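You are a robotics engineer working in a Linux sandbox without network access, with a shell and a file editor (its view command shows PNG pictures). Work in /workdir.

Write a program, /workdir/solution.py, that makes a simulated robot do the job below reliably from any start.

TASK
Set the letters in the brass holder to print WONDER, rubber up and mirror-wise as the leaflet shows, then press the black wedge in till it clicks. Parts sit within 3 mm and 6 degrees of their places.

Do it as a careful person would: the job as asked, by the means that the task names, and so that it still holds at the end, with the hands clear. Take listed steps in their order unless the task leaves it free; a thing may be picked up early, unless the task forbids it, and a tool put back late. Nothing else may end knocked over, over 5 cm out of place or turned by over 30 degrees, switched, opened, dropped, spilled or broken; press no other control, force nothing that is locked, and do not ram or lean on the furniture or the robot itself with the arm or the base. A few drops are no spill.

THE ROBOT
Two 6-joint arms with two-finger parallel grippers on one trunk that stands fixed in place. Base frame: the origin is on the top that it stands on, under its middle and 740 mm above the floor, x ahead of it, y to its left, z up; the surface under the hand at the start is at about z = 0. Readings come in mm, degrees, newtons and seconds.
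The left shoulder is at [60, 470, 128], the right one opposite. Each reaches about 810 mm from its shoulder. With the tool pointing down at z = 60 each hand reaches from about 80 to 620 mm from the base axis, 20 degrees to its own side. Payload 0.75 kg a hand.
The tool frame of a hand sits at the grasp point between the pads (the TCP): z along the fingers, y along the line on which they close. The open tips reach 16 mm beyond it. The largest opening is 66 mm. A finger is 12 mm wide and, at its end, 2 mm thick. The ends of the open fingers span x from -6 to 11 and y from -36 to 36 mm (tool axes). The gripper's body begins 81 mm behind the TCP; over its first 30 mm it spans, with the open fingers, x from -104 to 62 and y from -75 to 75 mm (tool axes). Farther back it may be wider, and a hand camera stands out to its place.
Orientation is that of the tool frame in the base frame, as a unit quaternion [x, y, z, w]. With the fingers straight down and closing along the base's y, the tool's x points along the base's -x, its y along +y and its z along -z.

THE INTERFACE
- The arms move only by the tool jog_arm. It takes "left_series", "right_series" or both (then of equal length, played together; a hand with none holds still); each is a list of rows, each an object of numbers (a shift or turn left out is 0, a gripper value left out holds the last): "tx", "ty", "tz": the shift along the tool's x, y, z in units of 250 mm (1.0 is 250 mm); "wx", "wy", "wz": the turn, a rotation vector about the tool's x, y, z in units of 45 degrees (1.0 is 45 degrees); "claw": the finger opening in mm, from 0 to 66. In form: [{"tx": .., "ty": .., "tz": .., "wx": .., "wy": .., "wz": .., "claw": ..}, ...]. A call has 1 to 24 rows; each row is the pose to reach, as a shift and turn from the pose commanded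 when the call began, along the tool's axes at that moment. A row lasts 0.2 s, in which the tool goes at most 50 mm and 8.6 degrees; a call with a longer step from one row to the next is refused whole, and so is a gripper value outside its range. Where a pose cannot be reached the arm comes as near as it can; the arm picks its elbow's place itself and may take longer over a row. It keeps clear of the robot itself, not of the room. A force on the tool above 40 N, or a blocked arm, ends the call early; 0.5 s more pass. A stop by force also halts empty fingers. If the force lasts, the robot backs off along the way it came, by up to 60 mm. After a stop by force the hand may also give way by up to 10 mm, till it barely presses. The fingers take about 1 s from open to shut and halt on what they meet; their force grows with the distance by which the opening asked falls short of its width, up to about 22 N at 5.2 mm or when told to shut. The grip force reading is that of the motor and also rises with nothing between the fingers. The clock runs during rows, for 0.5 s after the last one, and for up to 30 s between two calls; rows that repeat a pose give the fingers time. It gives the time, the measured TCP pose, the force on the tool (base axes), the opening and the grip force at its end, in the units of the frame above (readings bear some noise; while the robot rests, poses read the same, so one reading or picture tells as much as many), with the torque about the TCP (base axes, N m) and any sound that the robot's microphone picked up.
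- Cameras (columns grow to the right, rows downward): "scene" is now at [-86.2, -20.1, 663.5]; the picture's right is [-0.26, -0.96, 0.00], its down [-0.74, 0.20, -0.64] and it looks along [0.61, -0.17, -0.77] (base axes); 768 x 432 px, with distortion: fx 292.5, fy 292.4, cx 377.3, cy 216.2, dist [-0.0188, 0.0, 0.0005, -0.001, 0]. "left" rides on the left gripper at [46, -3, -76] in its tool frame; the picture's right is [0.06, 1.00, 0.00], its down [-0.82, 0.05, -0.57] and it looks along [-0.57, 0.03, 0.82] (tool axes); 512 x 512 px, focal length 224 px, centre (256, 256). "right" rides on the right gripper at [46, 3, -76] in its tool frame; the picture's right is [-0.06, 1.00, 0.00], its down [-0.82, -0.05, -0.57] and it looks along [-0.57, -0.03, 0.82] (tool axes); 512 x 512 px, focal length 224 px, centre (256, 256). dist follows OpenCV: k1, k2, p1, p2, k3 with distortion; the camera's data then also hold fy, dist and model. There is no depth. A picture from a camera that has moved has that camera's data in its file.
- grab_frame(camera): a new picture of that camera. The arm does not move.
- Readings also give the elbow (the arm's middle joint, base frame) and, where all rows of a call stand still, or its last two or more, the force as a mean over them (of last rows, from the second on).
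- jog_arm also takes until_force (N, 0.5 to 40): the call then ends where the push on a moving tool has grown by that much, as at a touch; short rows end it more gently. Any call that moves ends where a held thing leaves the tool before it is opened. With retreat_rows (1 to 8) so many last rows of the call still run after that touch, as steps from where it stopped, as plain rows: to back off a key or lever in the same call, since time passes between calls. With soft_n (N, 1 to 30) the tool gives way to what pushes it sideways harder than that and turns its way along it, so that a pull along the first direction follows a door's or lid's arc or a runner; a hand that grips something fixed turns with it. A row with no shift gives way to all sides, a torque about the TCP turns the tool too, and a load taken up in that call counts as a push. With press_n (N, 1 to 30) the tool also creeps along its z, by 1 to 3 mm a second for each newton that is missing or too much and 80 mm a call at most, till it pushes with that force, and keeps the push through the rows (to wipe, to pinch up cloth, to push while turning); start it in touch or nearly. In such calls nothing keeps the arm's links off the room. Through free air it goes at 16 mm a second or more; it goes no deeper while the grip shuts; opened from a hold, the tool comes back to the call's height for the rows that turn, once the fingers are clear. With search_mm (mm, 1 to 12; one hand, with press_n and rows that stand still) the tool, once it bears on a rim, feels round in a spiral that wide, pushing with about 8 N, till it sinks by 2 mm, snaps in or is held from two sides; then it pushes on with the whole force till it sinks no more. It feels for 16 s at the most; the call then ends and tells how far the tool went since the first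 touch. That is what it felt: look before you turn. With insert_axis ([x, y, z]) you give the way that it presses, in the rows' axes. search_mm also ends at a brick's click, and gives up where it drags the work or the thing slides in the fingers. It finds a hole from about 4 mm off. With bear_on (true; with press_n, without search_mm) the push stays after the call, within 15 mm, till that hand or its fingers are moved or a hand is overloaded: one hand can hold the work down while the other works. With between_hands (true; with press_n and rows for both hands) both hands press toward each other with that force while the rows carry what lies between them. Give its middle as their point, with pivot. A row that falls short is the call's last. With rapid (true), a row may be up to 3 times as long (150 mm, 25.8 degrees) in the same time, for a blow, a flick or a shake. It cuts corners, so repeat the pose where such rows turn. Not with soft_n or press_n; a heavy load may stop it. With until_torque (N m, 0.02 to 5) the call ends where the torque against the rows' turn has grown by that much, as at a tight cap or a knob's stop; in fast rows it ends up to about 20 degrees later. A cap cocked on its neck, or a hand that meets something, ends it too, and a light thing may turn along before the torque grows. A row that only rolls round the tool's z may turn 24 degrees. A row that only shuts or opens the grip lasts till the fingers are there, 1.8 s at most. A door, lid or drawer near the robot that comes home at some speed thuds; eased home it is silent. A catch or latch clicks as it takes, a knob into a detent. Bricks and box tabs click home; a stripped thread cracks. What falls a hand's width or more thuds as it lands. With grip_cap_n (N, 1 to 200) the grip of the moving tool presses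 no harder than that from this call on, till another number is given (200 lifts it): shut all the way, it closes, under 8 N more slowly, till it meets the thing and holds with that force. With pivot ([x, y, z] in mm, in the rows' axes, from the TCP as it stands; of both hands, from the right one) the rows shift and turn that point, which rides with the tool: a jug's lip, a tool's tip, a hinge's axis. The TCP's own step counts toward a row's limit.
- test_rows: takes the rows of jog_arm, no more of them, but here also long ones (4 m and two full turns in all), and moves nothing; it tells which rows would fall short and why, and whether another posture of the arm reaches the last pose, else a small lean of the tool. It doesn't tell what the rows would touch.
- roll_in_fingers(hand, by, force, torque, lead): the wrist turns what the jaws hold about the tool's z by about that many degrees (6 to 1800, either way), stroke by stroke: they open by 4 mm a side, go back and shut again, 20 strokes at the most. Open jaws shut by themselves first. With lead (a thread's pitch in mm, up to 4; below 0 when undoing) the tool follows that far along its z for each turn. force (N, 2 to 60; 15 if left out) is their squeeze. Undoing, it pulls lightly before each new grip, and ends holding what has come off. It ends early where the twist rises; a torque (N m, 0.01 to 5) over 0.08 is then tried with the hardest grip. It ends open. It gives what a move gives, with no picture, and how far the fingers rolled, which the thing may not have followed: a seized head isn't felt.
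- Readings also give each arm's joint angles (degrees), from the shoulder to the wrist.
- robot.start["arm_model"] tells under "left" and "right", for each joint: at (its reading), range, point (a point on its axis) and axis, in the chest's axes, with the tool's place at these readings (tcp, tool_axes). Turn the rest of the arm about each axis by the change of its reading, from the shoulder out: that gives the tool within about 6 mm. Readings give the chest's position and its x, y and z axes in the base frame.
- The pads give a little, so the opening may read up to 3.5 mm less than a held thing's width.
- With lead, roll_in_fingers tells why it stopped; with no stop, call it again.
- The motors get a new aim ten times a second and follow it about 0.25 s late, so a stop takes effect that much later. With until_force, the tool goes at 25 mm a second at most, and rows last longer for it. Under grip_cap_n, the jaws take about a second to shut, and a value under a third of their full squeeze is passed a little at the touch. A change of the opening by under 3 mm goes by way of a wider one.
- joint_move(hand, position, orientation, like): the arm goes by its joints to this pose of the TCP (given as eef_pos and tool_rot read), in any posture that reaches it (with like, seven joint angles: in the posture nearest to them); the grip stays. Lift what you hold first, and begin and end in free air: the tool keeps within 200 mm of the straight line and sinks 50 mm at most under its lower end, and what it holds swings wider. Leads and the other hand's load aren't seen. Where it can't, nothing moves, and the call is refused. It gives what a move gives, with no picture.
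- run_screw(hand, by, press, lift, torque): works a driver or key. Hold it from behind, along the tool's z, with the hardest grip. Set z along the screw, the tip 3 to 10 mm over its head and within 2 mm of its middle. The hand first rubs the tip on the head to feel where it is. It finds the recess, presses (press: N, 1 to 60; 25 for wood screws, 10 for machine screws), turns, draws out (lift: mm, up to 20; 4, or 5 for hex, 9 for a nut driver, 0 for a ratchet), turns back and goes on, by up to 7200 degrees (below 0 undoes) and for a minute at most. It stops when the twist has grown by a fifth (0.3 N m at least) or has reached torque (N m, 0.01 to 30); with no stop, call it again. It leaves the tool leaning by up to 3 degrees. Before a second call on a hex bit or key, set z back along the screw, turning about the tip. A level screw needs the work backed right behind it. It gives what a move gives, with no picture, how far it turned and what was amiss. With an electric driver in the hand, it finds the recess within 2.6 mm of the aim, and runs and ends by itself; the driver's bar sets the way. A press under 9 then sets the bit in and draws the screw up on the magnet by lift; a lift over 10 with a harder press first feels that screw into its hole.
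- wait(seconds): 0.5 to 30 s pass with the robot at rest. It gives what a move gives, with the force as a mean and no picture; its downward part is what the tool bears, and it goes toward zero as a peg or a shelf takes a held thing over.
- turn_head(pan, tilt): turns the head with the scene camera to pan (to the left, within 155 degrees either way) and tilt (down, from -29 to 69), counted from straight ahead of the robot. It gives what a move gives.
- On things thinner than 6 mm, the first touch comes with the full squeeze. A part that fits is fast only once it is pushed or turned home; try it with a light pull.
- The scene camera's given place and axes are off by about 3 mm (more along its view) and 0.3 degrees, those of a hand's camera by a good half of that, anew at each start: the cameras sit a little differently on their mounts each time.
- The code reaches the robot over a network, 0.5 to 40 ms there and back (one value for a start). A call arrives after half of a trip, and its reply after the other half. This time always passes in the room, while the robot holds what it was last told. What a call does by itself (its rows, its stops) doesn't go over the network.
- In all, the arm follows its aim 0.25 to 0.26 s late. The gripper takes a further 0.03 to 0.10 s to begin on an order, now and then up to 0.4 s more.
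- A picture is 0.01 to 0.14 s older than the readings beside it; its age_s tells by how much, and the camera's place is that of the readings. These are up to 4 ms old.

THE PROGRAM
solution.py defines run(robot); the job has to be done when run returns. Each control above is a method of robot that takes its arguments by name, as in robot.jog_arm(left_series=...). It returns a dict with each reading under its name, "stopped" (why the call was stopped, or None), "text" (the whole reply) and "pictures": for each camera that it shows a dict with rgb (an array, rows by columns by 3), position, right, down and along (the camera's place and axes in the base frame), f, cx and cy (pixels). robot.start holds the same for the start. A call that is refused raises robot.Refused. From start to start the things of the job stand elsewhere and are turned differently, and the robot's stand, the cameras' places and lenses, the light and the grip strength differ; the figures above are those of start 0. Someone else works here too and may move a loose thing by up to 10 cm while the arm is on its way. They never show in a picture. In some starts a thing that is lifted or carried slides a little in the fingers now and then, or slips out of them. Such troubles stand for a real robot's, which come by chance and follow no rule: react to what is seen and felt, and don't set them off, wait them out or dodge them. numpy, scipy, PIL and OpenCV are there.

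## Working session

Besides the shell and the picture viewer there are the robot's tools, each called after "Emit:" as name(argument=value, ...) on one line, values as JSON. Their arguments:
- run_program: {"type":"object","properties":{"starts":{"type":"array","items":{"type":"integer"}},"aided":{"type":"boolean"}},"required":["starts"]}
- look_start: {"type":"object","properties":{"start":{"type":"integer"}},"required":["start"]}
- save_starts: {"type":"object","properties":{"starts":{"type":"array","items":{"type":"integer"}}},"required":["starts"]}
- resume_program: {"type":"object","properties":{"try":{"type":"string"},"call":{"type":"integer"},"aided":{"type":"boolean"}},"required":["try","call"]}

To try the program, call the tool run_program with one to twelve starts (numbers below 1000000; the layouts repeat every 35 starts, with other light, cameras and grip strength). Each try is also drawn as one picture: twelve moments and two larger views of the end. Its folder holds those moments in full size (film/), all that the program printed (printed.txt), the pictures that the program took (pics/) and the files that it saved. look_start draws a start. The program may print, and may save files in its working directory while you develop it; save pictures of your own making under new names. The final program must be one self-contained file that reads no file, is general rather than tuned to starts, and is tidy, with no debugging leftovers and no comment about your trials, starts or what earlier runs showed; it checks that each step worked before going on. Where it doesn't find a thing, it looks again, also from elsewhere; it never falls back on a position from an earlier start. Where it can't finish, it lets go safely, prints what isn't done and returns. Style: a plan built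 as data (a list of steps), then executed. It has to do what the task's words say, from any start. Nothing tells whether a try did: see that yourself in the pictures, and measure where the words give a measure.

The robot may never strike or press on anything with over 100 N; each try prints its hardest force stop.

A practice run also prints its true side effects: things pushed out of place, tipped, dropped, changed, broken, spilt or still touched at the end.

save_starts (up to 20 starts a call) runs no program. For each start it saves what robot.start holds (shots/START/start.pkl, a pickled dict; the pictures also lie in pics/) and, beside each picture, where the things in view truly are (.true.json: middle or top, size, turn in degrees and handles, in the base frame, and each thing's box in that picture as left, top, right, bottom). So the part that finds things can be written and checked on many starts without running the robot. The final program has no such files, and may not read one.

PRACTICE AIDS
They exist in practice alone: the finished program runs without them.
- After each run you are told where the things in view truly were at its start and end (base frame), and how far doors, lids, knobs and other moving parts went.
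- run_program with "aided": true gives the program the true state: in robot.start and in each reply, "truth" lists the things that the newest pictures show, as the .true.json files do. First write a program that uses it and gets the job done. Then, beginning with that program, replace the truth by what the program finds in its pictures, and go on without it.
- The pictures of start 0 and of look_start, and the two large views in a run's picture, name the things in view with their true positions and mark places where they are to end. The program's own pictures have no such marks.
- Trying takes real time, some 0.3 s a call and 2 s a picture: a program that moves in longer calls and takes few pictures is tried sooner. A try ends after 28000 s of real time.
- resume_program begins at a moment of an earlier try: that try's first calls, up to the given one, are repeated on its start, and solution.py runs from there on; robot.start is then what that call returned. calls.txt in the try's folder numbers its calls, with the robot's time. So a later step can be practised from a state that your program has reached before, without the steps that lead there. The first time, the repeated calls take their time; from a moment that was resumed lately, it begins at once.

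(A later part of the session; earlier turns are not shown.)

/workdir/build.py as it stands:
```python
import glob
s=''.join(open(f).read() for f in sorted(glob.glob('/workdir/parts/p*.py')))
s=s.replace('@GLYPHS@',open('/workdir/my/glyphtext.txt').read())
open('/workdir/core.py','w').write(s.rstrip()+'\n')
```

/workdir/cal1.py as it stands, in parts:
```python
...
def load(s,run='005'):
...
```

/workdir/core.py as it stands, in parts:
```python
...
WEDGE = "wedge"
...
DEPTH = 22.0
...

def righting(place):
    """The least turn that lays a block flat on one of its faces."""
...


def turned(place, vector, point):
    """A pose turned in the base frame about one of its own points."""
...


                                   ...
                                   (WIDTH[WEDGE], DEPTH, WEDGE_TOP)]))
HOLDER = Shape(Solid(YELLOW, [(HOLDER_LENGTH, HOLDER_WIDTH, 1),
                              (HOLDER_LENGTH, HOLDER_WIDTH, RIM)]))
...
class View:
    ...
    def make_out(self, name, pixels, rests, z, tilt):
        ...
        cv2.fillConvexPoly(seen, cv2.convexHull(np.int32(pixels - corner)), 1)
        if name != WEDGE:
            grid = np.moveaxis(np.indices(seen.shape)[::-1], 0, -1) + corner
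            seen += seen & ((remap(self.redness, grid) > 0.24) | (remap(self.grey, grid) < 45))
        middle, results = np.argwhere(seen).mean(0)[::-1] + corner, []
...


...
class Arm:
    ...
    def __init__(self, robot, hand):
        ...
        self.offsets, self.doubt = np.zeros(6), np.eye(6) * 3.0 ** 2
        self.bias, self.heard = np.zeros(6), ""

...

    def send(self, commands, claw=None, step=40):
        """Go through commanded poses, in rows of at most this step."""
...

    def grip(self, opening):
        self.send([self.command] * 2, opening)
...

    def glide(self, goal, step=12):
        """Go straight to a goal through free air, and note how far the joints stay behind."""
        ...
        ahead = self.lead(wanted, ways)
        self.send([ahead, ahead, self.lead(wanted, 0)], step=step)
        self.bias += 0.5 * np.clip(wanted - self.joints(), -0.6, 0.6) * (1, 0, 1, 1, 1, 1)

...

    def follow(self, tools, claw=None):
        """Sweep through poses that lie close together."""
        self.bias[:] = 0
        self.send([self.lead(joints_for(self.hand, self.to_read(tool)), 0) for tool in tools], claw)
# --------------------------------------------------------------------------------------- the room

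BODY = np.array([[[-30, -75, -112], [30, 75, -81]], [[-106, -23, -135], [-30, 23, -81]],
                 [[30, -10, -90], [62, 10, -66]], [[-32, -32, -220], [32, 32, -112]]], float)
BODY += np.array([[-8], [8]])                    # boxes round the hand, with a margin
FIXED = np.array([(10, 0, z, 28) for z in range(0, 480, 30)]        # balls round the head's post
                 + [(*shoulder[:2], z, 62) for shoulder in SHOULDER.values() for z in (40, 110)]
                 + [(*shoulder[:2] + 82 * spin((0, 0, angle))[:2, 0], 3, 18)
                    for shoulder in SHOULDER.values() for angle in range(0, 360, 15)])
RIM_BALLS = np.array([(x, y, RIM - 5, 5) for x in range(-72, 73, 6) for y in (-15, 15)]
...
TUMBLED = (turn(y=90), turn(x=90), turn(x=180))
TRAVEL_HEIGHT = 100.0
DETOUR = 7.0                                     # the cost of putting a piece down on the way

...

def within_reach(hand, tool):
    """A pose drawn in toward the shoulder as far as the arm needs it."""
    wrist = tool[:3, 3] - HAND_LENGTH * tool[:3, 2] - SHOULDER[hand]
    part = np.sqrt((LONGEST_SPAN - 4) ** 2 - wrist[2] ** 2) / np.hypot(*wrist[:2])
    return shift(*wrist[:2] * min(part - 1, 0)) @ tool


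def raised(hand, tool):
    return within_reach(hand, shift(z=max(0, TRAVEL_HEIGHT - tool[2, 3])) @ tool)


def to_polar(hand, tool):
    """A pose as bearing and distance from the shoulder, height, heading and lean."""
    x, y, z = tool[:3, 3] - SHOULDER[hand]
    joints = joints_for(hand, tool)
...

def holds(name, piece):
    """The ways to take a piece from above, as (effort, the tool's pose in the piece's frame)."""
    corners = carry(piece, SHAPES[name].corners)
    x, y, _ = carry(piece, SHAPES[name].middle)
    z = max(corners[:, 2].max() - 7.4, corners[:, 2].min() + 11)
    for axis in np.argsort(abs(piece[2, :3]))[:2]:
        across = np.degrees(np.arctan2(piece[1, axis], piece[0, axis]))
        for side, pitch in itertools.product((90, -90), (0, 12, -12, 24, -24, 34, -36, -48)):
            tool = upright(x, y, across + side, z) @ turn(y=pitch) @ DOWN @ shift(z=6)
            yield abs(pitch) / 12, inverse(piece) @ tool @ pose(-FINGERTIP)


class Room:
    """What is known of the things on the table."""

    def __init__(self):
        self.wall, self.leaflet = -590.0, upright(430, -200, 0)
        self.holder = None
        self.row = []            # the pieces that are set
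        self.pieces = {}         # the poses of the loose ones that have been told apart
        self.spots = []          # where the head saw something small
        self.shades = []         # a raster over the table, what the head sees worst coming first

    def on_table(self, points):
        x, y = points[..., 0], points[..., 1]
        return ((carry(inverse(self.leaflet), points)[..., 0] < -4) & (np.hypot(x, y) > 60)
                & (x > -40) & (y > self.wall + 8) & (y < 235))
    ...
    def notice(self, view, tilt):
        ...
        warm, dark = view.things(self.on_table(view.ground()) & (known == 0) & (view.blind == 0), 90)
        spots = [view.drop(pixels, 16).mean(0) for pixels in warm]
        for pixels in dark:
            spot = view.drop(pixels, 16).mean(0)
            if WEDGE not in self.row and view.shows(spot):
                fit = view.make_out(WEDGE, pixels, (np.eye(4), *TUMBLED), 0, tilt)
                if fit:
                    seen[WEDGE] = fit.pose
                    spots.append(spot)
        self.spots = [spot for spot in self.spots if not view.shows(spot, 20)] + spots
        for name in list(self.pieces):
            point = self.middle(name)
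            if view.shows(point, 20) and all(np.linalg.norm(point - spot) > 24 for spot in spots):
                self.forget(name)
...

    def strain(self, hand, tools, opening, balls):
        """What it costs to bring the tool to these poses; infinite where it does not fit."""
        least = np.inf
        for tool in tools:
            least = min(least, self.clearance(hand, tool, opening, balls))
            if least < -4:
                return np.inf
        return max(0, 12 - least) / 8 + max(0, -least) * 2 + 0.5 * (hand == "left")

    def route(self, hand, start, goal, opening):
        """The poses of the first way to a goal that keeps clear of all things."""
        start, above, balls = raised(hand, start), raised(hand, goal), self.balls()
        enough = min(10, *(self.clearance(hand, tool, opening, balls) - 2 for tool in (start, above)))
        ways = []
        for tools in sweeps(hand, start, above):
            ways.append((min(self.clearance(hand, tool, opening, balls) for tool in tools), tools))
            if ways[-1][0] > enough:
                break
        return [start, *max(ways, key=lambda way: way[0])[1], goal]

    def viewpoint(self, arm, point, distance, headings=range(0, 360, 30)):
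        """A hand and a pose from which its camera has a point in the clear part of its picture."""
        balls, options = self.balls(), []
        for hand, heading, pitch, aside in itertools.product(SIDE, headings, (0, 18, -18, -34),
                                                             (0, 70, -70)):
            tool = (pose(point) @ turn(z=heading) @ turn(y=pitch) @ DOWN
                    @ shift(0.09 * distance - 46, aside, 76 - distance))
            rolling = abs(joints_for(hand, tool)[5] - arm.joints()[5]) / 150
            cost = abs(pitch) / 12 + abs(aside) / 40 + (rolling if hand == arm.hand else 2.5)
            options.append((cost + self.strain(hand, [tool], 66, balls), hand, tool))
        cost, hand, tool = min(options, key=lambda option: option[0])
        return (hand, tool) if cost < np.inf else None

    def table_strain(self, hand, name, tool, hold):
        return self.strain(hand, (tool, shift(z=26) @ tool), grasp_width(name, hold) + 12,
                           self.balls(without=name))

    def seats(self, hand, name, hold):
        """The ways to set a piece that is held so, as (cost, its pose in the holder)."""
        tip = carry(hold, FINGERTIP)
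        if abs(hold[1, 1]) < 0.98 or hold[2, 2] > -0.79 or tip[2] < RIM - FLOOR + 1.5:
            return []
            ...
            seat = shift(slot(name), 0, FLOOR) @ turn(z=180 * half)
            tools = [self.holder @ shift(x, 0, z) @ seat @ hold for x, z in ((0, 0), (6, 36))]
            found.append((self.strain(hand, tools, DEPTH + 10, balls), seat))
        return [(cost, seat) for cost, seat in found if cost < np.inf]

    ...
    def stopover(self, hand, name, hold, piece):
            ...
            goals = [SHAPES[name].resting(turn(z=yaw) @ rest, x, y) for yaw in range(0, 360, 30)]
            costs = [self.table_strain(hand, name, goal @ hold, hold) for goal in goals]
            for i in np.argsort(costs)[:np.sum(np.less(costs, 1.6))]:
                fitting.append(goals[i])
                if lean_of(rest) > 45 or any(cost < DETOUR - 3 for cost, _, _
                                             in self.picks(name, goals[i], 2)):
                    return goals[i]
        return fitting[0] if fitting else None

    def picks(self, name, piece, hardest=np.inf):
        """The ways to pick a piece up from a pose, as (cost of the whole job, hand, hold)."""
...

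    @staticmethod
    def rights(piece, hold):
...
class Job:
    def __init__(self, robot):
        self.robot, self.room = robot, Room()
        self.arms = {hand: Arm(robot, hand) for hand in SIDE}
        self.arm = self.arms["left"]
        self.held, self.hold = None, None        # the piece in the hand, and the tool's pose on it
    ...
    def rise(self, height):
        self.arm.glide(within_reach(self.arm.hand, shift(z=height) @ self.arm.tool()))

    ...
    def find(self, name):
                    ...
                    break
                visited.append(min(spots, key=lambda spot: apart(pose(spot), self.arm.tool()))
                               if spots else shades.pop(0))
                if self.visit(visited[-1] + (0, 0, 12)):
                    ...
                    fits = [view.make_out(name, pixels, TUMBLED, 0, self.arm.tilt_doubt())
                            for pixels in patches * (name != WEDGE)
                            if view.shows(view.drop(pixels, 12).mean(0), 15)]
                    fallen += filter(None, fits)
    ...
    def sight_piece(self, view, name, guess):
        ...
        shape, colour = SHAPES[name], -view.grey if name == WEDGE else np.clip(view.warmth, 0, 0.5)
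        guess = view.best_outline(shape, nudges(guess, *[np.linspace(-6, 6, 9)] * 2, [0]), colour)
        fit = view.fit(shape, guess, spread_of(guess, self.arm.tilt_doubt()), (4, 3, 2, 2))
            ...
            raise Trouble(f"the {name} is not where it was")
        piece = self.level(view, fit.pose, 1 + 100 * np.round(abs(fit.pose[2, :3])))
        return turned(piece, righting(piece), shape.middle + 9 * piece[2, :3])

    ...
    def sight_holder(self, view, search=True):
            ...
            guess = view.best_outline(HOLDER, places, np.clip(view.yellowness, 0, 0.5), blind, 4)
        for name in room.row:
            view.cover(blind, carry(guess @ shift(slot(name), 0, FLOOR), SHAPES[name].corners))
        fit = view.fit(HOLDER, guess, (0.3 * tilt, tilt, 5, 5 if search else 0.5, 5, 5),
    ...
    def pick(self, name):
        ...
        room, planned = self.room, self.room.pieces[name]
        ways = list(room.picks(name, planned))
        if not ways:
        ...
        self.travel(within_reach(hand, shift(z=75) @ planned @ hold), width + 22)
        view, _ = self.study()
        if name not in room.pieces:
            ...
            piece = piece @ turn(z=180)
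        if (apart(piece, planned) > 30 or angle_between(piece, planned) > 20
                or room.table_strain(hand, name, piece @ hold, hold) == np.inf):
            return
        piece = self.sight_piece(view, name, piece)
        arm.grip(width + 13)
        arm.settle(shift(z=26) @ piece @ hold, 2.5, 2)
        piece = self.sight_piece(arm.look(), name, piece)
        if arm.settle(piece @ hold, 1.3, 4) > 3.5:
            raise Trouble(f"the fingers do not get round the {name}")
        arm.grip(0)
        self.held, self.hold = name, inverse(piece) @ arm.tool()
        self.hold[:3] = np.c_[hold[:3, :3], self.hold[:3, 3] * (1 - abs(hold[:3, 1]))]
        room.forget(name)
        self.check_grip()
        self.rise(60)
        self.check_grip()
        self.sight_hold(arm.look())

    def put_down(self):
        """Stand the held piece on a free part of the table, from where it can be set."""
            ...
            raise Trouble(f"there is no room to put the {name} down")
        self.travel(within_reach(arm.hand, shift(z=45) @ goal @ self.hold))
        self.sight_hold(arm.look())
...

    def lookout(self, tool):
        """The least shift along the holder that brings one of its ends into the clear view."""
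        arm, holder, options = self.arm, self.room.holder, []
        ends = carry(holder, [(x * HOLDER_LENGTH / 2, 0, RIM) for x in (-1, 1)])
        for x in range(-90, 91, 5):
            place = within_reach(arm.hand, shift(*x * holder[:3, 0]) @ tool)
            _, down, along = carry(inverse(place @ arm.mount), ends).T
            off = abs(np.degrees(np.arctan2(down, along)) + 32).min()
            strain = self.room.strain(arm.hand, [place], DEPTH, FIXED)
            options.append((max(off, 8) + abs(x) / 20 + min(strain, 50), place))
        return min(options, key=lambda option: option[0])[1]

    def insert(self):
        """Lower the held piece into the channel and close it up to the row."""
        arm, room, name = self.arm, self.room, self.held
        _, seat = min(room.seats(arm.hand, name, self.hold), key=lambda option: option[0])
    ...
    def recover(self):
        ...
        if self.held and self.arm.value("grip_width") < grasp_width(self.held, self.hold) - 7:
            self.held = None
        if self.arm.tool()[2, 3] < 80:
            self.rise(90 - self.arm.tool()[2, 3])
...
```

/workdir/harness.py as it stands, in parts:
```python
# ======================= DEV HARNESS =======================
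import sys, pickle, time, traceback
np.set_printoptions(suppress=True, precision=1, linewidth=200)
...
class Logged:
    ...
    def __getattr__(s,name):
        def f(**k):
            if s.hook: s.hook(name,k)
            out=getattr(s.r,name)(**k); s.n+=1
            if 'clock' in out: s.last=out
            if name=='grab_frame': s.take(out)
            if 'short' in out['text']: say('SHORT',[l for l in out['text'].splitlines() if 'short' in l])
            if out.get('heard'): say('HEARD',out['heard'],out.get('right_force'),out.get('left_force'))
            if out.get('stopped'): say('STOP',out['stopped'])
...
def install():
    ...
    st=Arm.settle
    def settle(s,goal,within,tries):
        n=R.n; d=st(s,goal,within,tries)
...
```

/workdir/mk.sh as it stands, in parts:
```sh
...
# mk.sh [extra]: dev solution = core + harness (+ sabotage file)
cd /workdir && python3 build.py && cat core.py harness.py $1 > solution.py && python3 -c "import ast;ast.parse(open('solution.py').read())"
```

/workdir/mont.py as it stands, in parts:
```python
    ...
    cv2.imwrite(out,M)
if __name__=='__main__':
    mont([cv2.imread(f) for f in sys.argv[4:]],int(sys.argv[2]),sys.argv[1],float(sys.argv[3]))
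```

```bash
cd /workdir && cat > ed.py <<'EOF'
def sub(path, old, new):
    path='parts/'+path+'.py' if '.' not in path else path
    s=open(path).read(); assert s.count(old)==1,(path,old,s.count(old)); open(path,'w').write(s.replace(old,new))
def cut(path, start, end, new):
    path='parts/'+path+'.py' if '.' not in path else path
    s=open(path).read(); assert s.count(start)==1,(start,s.count(start)); a=s.index(start); b=s.index(end,a+1) if end else len(s)
    open(path,'w').write(s[:a]+new+s[b:])
EOF
python3 - <<'EOF'
from ed import *
cut('p1','def righting(','def turned(','''def righting(place, axis=2):
    """The least turn that brings a face of a block square to an axis: flat, for the vertical."""
    normal = place[:3, np.argmax(abs(place[axis, :3]))]
    sine = np.cross(normal * np.sign(normal[axis]), np.eye(3)[axis])
    return np.degrees(sine / np.sinc(np.arcsin(np.linalg.norm(sine)) / np.pi))


''')
sub('p2','''HOLDER = Shape(''','''TOPS = {name: Shape(shape.solids[-1]) for name, shape in SHAPES.items()}
HOLDER = Shape(''')
# ---- arm
cut('p3','    def send(','    def grip(','''    def rows(self, commands, claw=None):
        """The arguments that give commanded poses to the robot, one to a row."""
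        rows = []
        for change in inverse(self.command) @ commands:
            numbers = np.r_[change[:3, 3] / 250, spin_of(change) / 45]
            rows.append(dict(zip(("tx", "ty", "tz", "wx", "wy", "wz"), map(float, numbers))))
            if claw is not None:
                rows[-1]["claw"] = float(claw)
        return {f"{self.hand}_series": rows}

    def can_take(self, tool):
        """Whether the robot lets the hand come this close to the arm's own foot."""
        inward = (SHOULDER[self.hand] - carry(tool, [(0, 0, 0), (0, 0, -110)]))[:, :2]
        distance = np.linalg.norm(inward, axis=1)
        if distance.min() > 190:
            return True
        closer = shift(*2 * inward[0] / distance[0]) @ self.to_read(tool)
        return "no clear posture" not in self.robot.test_rows(**self.rows([closer]))["text"]

    def send(self, commands, claw=None, step=40):
        """Go through commanded poses in rows of at most this step; tells whether all were met."""
        stops = []
        for a, b in zip([self.command, *commands], commands):
            count = 1 + int(max(np.linalg.norm((b - a)[:3, 3]) / step, angle_between(a, b) / 7.6))
            stops += [between(a, b, (i + 1) / count) for i in range(count)]
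        for batch in np.array_split(stops, -(-len(stops) // 22)):
            self.reply = self.robot.jog_arm(**self.rows(batch, claw))
            self.command, self.heard = batch[-1], self.heard + str(self.reply.get("heard") or "")
            if self.reply["stopped"]:
                self.command = self.reading()
                raise Trouble(self.reply["stopped"])
            if "out of reach" in self.reply["text"]:
                self.command, self.adrift = self.lead(self.joints(), 0), True
                return False
        return True

''')
cut('p3','    def follow(',None,'''    def follow(self, tools, claw=None):
        """Sweep through poses that lie close together."""
        self.bias[:] = 0
        commands = [self.lead(joints_for(self.hand, self.to_read(tool)), 0) for tool in tools]
        if not self.send(commands, claw):
            raise Trouble(f"the {self.hand} arm falls short")
        if self.adrift:                          # rows that fell short left the command unknown
            self.reply = self.robot.joint_move(
                hand=self.hand, position=self.command[:3, 3].tolist(),
                orientation=Rotation.from_matrix(self.command[:3, :3]).as_quat().tolist(),
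                like=self.value("joint angles"))
            self.adrift = False
''')
sub('p3','self.bias, self.heard = np.zeros(6), ""','self.bias, self.heard, self.adrift = np.zeros(6), "", False')
sub('p3','''        self.send([ahead, ahead, self.lead(wanted, 0)], step=step)
        self.bias += 0.5''','''        if self.send([ahead, ahead, self.lead(wanted, 0)], step=12):
            self.bias += 0.5''')
sub('p3','def glide(self, goal, step=12)','def glide(self, goal)')
# ---- room
cut('p4','def within_reach(','def to_polar(','''def within_reach(hand, tool):
    """A pose drawn in toward the shoulder as far as the arm needs it."""
    wrist = tool[:3, 3] - HAND_LENGTH * tool[:3, 2] - SHOULDER[hand]
    part = np.sqrt((LONGEST_SPAN - 4) ** 2 - wrist[2] ** 2) / np.hypot(*wrist[:2])
    return shift(*wrist[:2] * min(part - 1, 0)) @ tool


def lifted(hand, tool, height):
    """A pose higher up: plumb as far as the things on the table reach, then back along the tool."""
    plumb = np.clip(60 - tool[2, 3], 0, height)
    return within_reach(hand, shift(z=plumb) @ tool @ shift(z=(height - plumb) / tool[2, 2]))


''')
cut('p4','def holds(','class Room','''def holds(name, piece):
    """The ways to take a piece from above, as (effort, the tool's pose in the piece's frame)."""
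    corners = carry(piece, SHAPES[name].corners)
    x, y, _ = carry(piece, SHAPES[name].middle)
    z = max(corners[:, 2].max() - 7.4, corners[:, 2].min() + 11)
    for effort, pitch, along, skew in GRASPS:
        for axis, side in itertools.product(np.argsort(abs(piece[2, :3]))[:2], (90, -90)):
            heading = np.degrees(np.arctan2(piece[1, axis], piece[0, axis])) + side + skew
            tip = upright(x, y, heading, z) @ shift(x=along) @ turn(y=pitch) @ DOWN @ shift(z=6)
            yield effort, inverse(piece) @ tip @ pose(-FINGERTIP)


def gripped(name, hold):
    """A hold after the fingers have squared the piece up and centred it between them."""
    middle, piece = SHAPES[name].middle, inverse(hold)
    piece = turned(piece, righting(piece, axis=1), middle)
    return inverse(shift(y=-carry(piece, middle)[1]) @ piece)


''')
sub('p4','TRAVEL_HEIGHT = 100.0\n','''GRASPS = sorted((abs(pitch) / 12 + abs(along) / 2 + abs(skew) * 0.6, pitch, along, skew)
                for pitch in (0, 12, -12, 24, -24, 34, -36, -48)
                for along in (0, 4, -4) for skew in (0, 15, -15, 30, -30))
TRAVEL_HEIGHT, LOOK_HEIGHT, LAST_LOOK = 100.0, 75.0, 26.0    # the last two: over a grasp
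''')
sub('p4','''    def __init__(self):
        self.wall''','''    def __init__(self, arms):
        self.arms = arms
        self.wall''')
sub('p4','''        self.spots = []          # where the head saw something small
''','''        self.dropped = set()     # the pieces that may have tumbled
        self.spots = []          # where something small has been seen
''')
sub('p4','(np.hypot(x, y) > 60)','(np.hypot(x, y) > 72)')
cut('p4','        spots = [view.drop(pixels, 16)','        for name in list(self.pieces)','''        spots = [view.drop(pixels, 16).mean(0) for pixels in warm]
        for pixels in dark:
            spot, rests = view.drop(pixels, 16).mean(0), [np.eye(4)]
            if WEDGE not in self.row and view.shows(spot):
                rests += TUMBLED[:2] * (WEDGE in self.dropped)
                fit = view.make_out(WEDGE, pixels, rests, 0, tilt)
                if fit:
                    seen[WEDGE] = fit.pose
                    spots.append(spot)
        self.spots = [spot for spot in self.spots if not view.shows(spot, 20)]
        self.spots += [spot for spot in spots if view.shows(spot, 20)]
''')
cut('p4','    def strain(','    def seats(','''    def strain(self, hand, tools, opening, balls):
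        """What it costs to bring the tool to these poses; infinite where it does not fit."""
        least = np.inf
        for tool in tools:
            least = min(least, self.clearance(hand, tool, opening, balls))
            if least < -4:
                return np.inf
        if not all(map(self.arms[hand].can_take, tools)):
            return np.inf
        return max(0, 12 - least) / 8 + max(0, -least) * 2 + 0.5 * (hand == "left")

    def route(self, hand, start, goal, opening):
        """The poses of the first way to a goal that keeps clear of all things."""
        start, above = (lifted(hand, tool, max(0, TRAVEL_HEIGHT - tool[2, 3]))
                        for tool in (start, goal))
        balls, ways = self.balls(), []
        enough = min(12, *(self.clearance(hand, tool, opening, balls) for tool in (start, above)))
        for tools in sweeps(hand, start, above):
            least = min(self.clearance(hand, tool, opening, balls) for tool in tools)
            ways.append((least - 100 * (not all(map(self.arms[hand].can_take, tools))), tools))
            if ways[-1][0] > enough - 2:
                break
        return [start, *max(ways, key=lambda way: way[0])[1], goal]

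    def viewpoint(self, arm, point, distance, headings=range(0, 360, 30)):
        """A hand and a pose from which its camera has a point in the clear part of its picture."""
        balls, options, least, best = self.balls(), [], np.inf, None
        for hand, heading, pitch, aside in itertools.product(SIDE, headings, (0, 18, -18, -34),
                                                             (0, 60, -60)):
            tool = (pose(point) @ turn(z=heading) @ turn(y=pitch) @ DOWN
                    @ shift(0.09 * distance - 46, aside, 76 - distance))
            rolling = abs(joints_for(hand, tool)[5] - arm.joints()[5]) / 150
            effort = abs(pitch) / 12 + abs(aside) / 40 + (rolling if hand == arm.hand else 3)
            options.append((effort, hand, tool))
        for effort, hand, tool in sorted(options, key=lambda option: option[0]):
            if effort < least and (cost := effort + self.strain(hand, [tool], 60, balls)) < least:
                least, best = cost, (hand, tool)
        return best

    def table_strain(self, hand, name, piece, hold):
        tools = [piece @ hold, *(lifted(hand, piece @ hold, z) for z in (LAST_LOOK, LOOK_HEIGHT))]
        return self.strain(hand, tools, grasp_width(name, hold) + 13, self.balls(without=name))

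''')
sub('p4','''for x, z in ((0, 0), (6, 36))]
''','''for x, z in ((0, 0), (6, 36))]
            tools.append(lifted(hand, tools[0], 55))
''')
sub('p4','if abs(hold[1, 1]) < 0.98 or','if abs(hold[1, 1]) < 0.99 or')
sub('p4','self.table_strain(hand, name, goal @ hold, hold) for goal','self.table_strain(hand, name, goal, hold) for goal')
sub('p4','''                if lean_of(rest) > 45 or any(cost < DETOUR - 3 for cost, _, _
                                             in self.picks(name, goals[i], 2)):
''','''                if lean_of(rest) > 45 or self.best_pick(name, goals[i], DETOUR - 3):
''')
cut('p4','    def picks(','    @staticmethod','''    def best_pick(self, name, piece, least=np.inf):
        """The hand and the hold that pick a piece up and bring it on at the least cost, if any."""
        best = None
        for effort, hold in itertools.takewhile(lambda way: way[0] < least, holds(name, piece)):
            for hand in SIDE:
                cost = effort + self.table_strain(hand, name, piece, hold)
                if cost < least and lean_of(piece) < 45:
                    cost += min([DETOUR] + [effort + more for more, _ in self.seats(hand, name, hold)])
                elif cost < least:
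                    cost += DETOUR if self.rights(piece, hold) else 2 * DETOUR
                if cost < least:
                    least, best = cost, (hand, hold)
        return best

''')
# ---- job
sub('p5','''        self.robot, self.room = robot, Room()
        self.arms = {hand: Arm(robot, hand) for hand in SIDE}
        self.arm = self.arms["left"]''','''        self.robot, self.arms = robot, {hand: Arm(robot, hand) for hand in SIDE}
        self.room, self.arm = Room(self.arms), self.arms["left"]''')
sub('p5','''        self.arm.glide(within_reach(self.arm.hand, shift(z=height) @ self.arm.tool()))''','''        tool = self.arm.tool()
        self.arm.glide(lifted(self.arm.hand, tool, height), lifted(self.arm.hand, tool, height / 2))''')
cut('p3','    def glide(','    def settle(','''    def glide(self, goal, *before):
        """Go to a goal through free air, and note how far the joints stay behind."""
        wanted, ways = self.aim(goal, self.joints())
        commands = [self.lead(*self.aim(tool, self.joints())) for tool in before]
        commands += [self.lead(wanted, ways)] * 2 + [self.lead(wanted, 0)]
        if self.send(commands, step=12):
            self.bias += 0.5 * np.clip(wanted - self.joints(), -0.6, 0.6) * (1, 0, 1, 1, 1, 1)

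''')
sub('p5','''                visited.append(min(spots, key=lambda spot: apart(pose(spot), self.arm.tool()))
                               if spots else shades.pop(0))''','''                spots.sort(key=lambda spot: (spot[1] > 150, apart(pose(spot), self.arm.tool())))
                visited.append((spots or shades).pop(0))''')
sub('p5','''                            for pixels in patches * (name != WEDGE)
                            if view.shows''','''                            for pixels in patches * (name in room.dropped - {WEDGE})
                            if view.shows''')
sub('p5','''        guess = view.best_outline(shape, nudges(guess''','''        if self.room.in_holder(guess[:3, 3]):
            shape, colour = TOPS[name], colour if name == WEDGE else view.redness
        guess = view.best_outline(shape, nudges(guess''')
sub('p5','''        piece = self.level(view, fit.pose, 1 + 100 * np.round(abs(fit.pose[2, :3])))
        return turned(piece, righting(piece), shape.middle + 9 * piece[2, :3])''','''        doubt = 1 if shape is SHAPES[name] else 4
        piece = self.level(view, fit.pose, doubt + 100 * np.round(abs(fit.pose[2, :3])))
        return turned(piece, righting(piece), SHAPES[name].middle + 9 * piece[2, :3])''')
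sub('p5','''        for name in room.row:
            view.cover(blind''','''        else:
            for end in HOLDER.corners[np.argsort(HOLDER.corners[:, 0])].reshape(2, 4, 3):
                view.cover(blind, carry(guess, end), 8)
        for name in room.row:
            view.cover(blind''')
cut('p5','        ways = list(room.picks','        view, _ = self.study()','''        way = room.best_pick(name, planned)
        if way is None:
            room.forget(name)
            raise Trouble(f"no hand gets at the {name}")
        hand, hold = way
        self.use(hand)
        arm, width = self.arm, grasp_width(name, hold)
        self.travel(lifted(hand, planned @ hold, LOOK_HEIGHT), width + 13)
''')
cut('p5','        if (apart(piece, planned) > 30','    def put_down(','''        if (apart(piece, planned) > 30 or angle_between(piece, planned) > 20
                or room.table_strain(hand, name, piece, hold) == np.inf):
            return
        piece = self.sight_piece(view, name, piece)
        arm.settle(shift(z=LAST_LOOK) @ piece @ hold, 2.5, 2)
        piece = self.sight_piece(arm.look(), name, piece)
        if arm.settle(piece @ hold, 1.3, 4) > 4.5:
            raise Trouble(f"the fingers do not get round the {name}")
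        self.held, self.hold = name, gripped(name, inverse(piece) @ arm.tool())
        room.forget(name)
        arm.grip(0)
        self.check_grip()
        self.rise(60)
        self.check_grip()
        self.sight_hold(arm.look())

''')
sub('p5','self.travel(within_reach(arm.hand, shift(z=45) @ goal @ self.hold))','self.travel(lifted(arm.hand, goal @ self.hold, 45))')
cut('p5','    def lookout(','    def insert(','''    def lookout(self, tool):
        """The least shift along the holder that has the camera look out over one of its ends."""
        arm, holder, options = self.arm, self.room.holder, []
        ends = carry(holder, [(x * HOLDER_LENGTH / 2, 0, RIM) for x in (-1, 1)])
        for x in range(-90, 91, 5):
            place = within_reach(arm.hand, shift(*x * holder[:3, 0]) @ tool)
            _, down, along = carry(inverse(place @ arm.mount), ends).T
            off_centre = abs(np.degrees(np.arctan2(down, along)) + 33).min()
            eye = carry(inverse(holder) @ place, arm.mount[:3, 3])
            beyond = max(0, abs(eye[0]) + 6 - HOLDER_LENGTH / 2)
            options.append((max(off_centre, 10) + beyond / 2 + abs(x) / 25, place))
        return next((place for _, place in sorted(options, key=lambda option: option[0])
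                     if self.room.strain(arm.hand, [place], DEPTH, FIXED) < 2.5), tool)

''')
sub('p5','''        if name != WEDGE:
            arm.push(at(FLOOR - 1, x=-3))
''','''        floor = self.foot()[2]
        for beyond in (4, 8, 12) * (name != WEDGE):
            if self.foot()[0] > slot(name) + 0.5:
                arm.push(at(floor + 0.7, x=self.foot()[0] - slot(name)), at(floor + 0.7, x=-beyond))
''')
sub('p5','''            self.held = None
        if self.arm.tool()''','''            self.room.dropped.add(self.held)
            self.held = None
        if self.arm.tool()''')
sub('harness.py',"            if out.get('heard')","            if 'leant' in out['text']: say('LEANT',[l for l in out['text'].splitlines() if 'leant' in l])\n            if out.get('heard')")
sub('harness.py',"if 'short' in out['text']:","if name!='test_rows' and 'short' in out['text']:")
sub('harness.py',"out=getattr(s.r,name)(**k); s.n+=1","out=getattr(s.r,name)(**k); s.n+=1\n            if name=='grab_frame': say('  pic',max(os.listdir('pics'),key=lambda f:int(f.split('_')[0])) if os.path.isdir('pics') else '') if 0 else None")
sub('harness.py',"import sys, pickle","import os, sys, pickle")
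EOF
cat > pic.py <<'EOF'
# pic.py run n1 n2 ... : montage of the pictures taken by those call numbers
import sys,pickle,glob,cv2
from mont import mont
def files(run):
    st,log=pickle.load(open(f'runs/{run}/log.pkl','rb'))
    fs=sorted((f for f in glob.glob(f'runs/{run}/pics/*.png') if not f.split('/')[-1].startswith('000')),key=lambda f:int(f.split('/')[-1].split('_')[0]))
    ns=[l[0] for l in log if l[1]=='grab_frame']; assert len(ns)==len(fs),(len(ns),len(fs))
    return dict(zip(ns,fs))
if __name__=='__main__':
    F=files(sys.argv[1]); ims=[]
    for n in sys.argv[2:]:
        k=max(k for k in F if k<=int(n)); im=cv2.imread(F[k]); im=im[:340] if im.shape[0]==512 else im; cv2.putText(im,str(k),(5,20),0,0.7,(0,255,0),2); ims.append(im)
    mont(ims,min(3,len(ims)),'my/m1.png',1 if len(ims)>2 else 1.5)
EOF
./mk.sh
```

```text
(no output)
```

Emit:
run_program(starts=[4,0], aided=true)

```text
start 4: the program ran to its end; ended at 704 s after 2965 calls; force stops 0; side effects: none; picture: runs/016_start4/film.png
truly, at the start (base frame, mm): brass letter holder middle [253.0, -241.0, 12.0], turned 169.0 degrees; letter r stamp middle [452.0, -135.0, 16.0], turned -163.0 degrees; letter e stamp middle [444.0, -234.0, 16.0], turned -78.0 degrees; letter d stamp middle [407.0, -78.0, 16.0], turned 22.0 degrees; letter n stamp middle [318.0, -334.0, 16.0], turned 27.0 degrees; letter o stamp middle [343.0, -109.0, 16.0], turned 58.0 degrees; letter w stamp middle [323.0, 42.0, 16.0], turned -32.0 degrees; locking wedge middle [430.0, -308.0, 14.0], turned -169.0 degrees; shrine column middle [423.0, 395.0, 69.0], turned -90.0 degrees; shrine column middle [423.0, 335.0, 69.0], turned -90.0 degrees; letter s stamp middle [338.0, -410.0, 16.0],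 turned -90.0 degrees; shrine plinth middle [318.0, 545.0, 10.0], turned -90.0 degrees; column stand middle [423.0, 365.0, 10.0], turned -90.0 degrees; leaflet middle [626.0, 545.0, 133.0], turned -90.0 degrees; shrine roof middle [298.0, 320.0, 22.0], turned -90.0 degrees; brass finial middle [413.0, 270.0, 15.0], turned -90.0 degrees
truly, at the end (base frame, mm): brass letter holder middle [254.0, -238.0, 12.0], turned 168.0 degrees; letter r stamp middle [311.0, -250.0, 27.0], turned 168.0 degrees; letter e stamp middle [296.0, -247.0, 27.0], turned 168.0 degrees; letter d stamp middle [280.0, -243.0, 27.0], turned 168.0 degrees; letter n stamp middle [262.0, -239.0, 27.0], turned -12.0 degrees; letter o stamp middle [242.0, -235.0, 27.0], turned 168.0 degrees; letter w stamp middle [218.0, -230.0, 27.0], turned 169.0 degrees; locking wedge middle [196.0, -225.0, 25.0], turned -12.0 degrees; shrine column middle [423.0, 395.0, 69.0], turned -90.0 degrees; letter s stamp middle [338.0, -410.0, 16.0], turned -90.0 degrees; shrine column middle [423.0, 335.0, 69.0], turned -90.0 degrees; shrine plinth middle [318.0, 545.0, 10.0], turned -90.0 degrees; column stand middle [423.0, 365.0, 10.0], turned -90.0 degrees; leaflet middle [626.0, 545.0, 133.0], turned -90.0 degrees; shrine roof middle [298.0, 320.0, 22.0], turned -90.0 degrees; brass finial middle [413.0, 270.0, 15.0], turned -90.0 degrees
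Trying to set the E: the holder is not where it was.
Trying to set the N: the N does not go down.
Trying to set the W: the W does not go down.
WONDER is set and the wedge has clicked.
calls 2965 clock 703.9 cpu 183

start 0: the program ran to its end; ended at 110 s after 199 calls; force stops 0; side effects: none; picture: runs/016_start0/film.png
truly, at the start (base frame, mm): brass letter holder middle [235.0, -272.0, 12.0], turned 178.0 degrees; letter r stamp middle [136.0, -375.0, 16.0], turned -94.0 degrees; letter e stamp middle [486.0, -43.0, 16.0], turned -175.0 degrees; letter d stamp middle [317.0, -208.0, 16.0], turned 33.0 degrees; letter n stamp middle [350.0, -257.0, 16.0], turned 27.0 degrees; letter o stamp middle [288.0, -494.0, 16.0], turned -105.0 degrees; letter w stamp middle [234.0, -133.0, 16.0], turned 35.0 degrees; locking wedge middle [280.0, -387.0, 14.0], turned -150.0 degrees; letter a stamp middle [268.0, -20.0, 16.0], turned -90.0 degrees; letter s stamp middle [338.0, -410.0, 16.0], turned -90.0 degrees; brass finial middle [413.0, 220.0, 15.0], turned -90.0 degrees; plum paint tub middle [678.0, -495.0, 23.0], turned -105.0 degrees; leaflet middle [631.0, -218.0, 133.0], turned -89.0 degrees; brass finial middle [413.0, 270.0, 15.0], turned -90.0 degrees; shrine roof middle [298.0, 320.0, 22.0], turned -90.0 degrees; shrine column middle [423.0, 335.0, 69.0], turned -90.0 degrees
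truly, at the end (base frame, mm): brass letter holder middle [235.0, -272.0, 12.0], turned 178.0 degrees; letter r stamp middle [353.0, -121.0, 16.0], turned -177.0 degrees; letter e stamp middle [486.0, -43.0, 16.0], turned -175.0 degrees; letter d stamp middle [317.0, -208.0, 16.0], turned 33.0 degrees; letter n stamp middle [350.0, -257.0, 16.0], turned 27.0 degrees; letter o stamp middle [288.0, -494.0, 16.0], turned -105.0 degrees; letter w stamp middle [234.0, -133.0, 16.0], turned 35.0 degrees; locking wedge middle [280.0, -387.0, 14.0], turned -150.0 degrees; shrine column middle [423.0, 395.0, 69.0], turned -90.0 degrees; shrine column middle [423.0, 335.0, 69.0], turned -90.0 degrees; letter s stamp middle [338.0, -410.0, 16.0], turned -90.0 degrees; shrine plinth middle [318.0, 545.0, 10.0], turned -90.0 degrees; column stand middle [423.0, 365.0, 10.0], turned -90.0 degrees; leaflet middle [627.0, 545.0, 133.0], turned -90.0 degrees; shrine roof middle [298.0, 320.0, 22.0], turned -90.0 degrees; brass finial middle [413.0, 270.0, 15.0], turned -90.0 degrees
Trying to set the R: the R does not sit right in the fingers.
Trying to set the R: the R does not sit right in the fingers.
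Trying to set the R: the R does not sit right in the fingers.
Trying to set the R: the R does not sit right in the fingers.
Trying to set the R: the R does not sit right in the fingers.
Trying to set the R: the R does not sit right in the fingers.
Trying to set the R: the R does not sit right in the fingers.
Not done: set the R; set the E; set the D; set the N; set the O; set the W; set the wedge; press the wedge in till it clicks; check the row; take the hands away.
calls 199 clock 109.5 cpu 3
```

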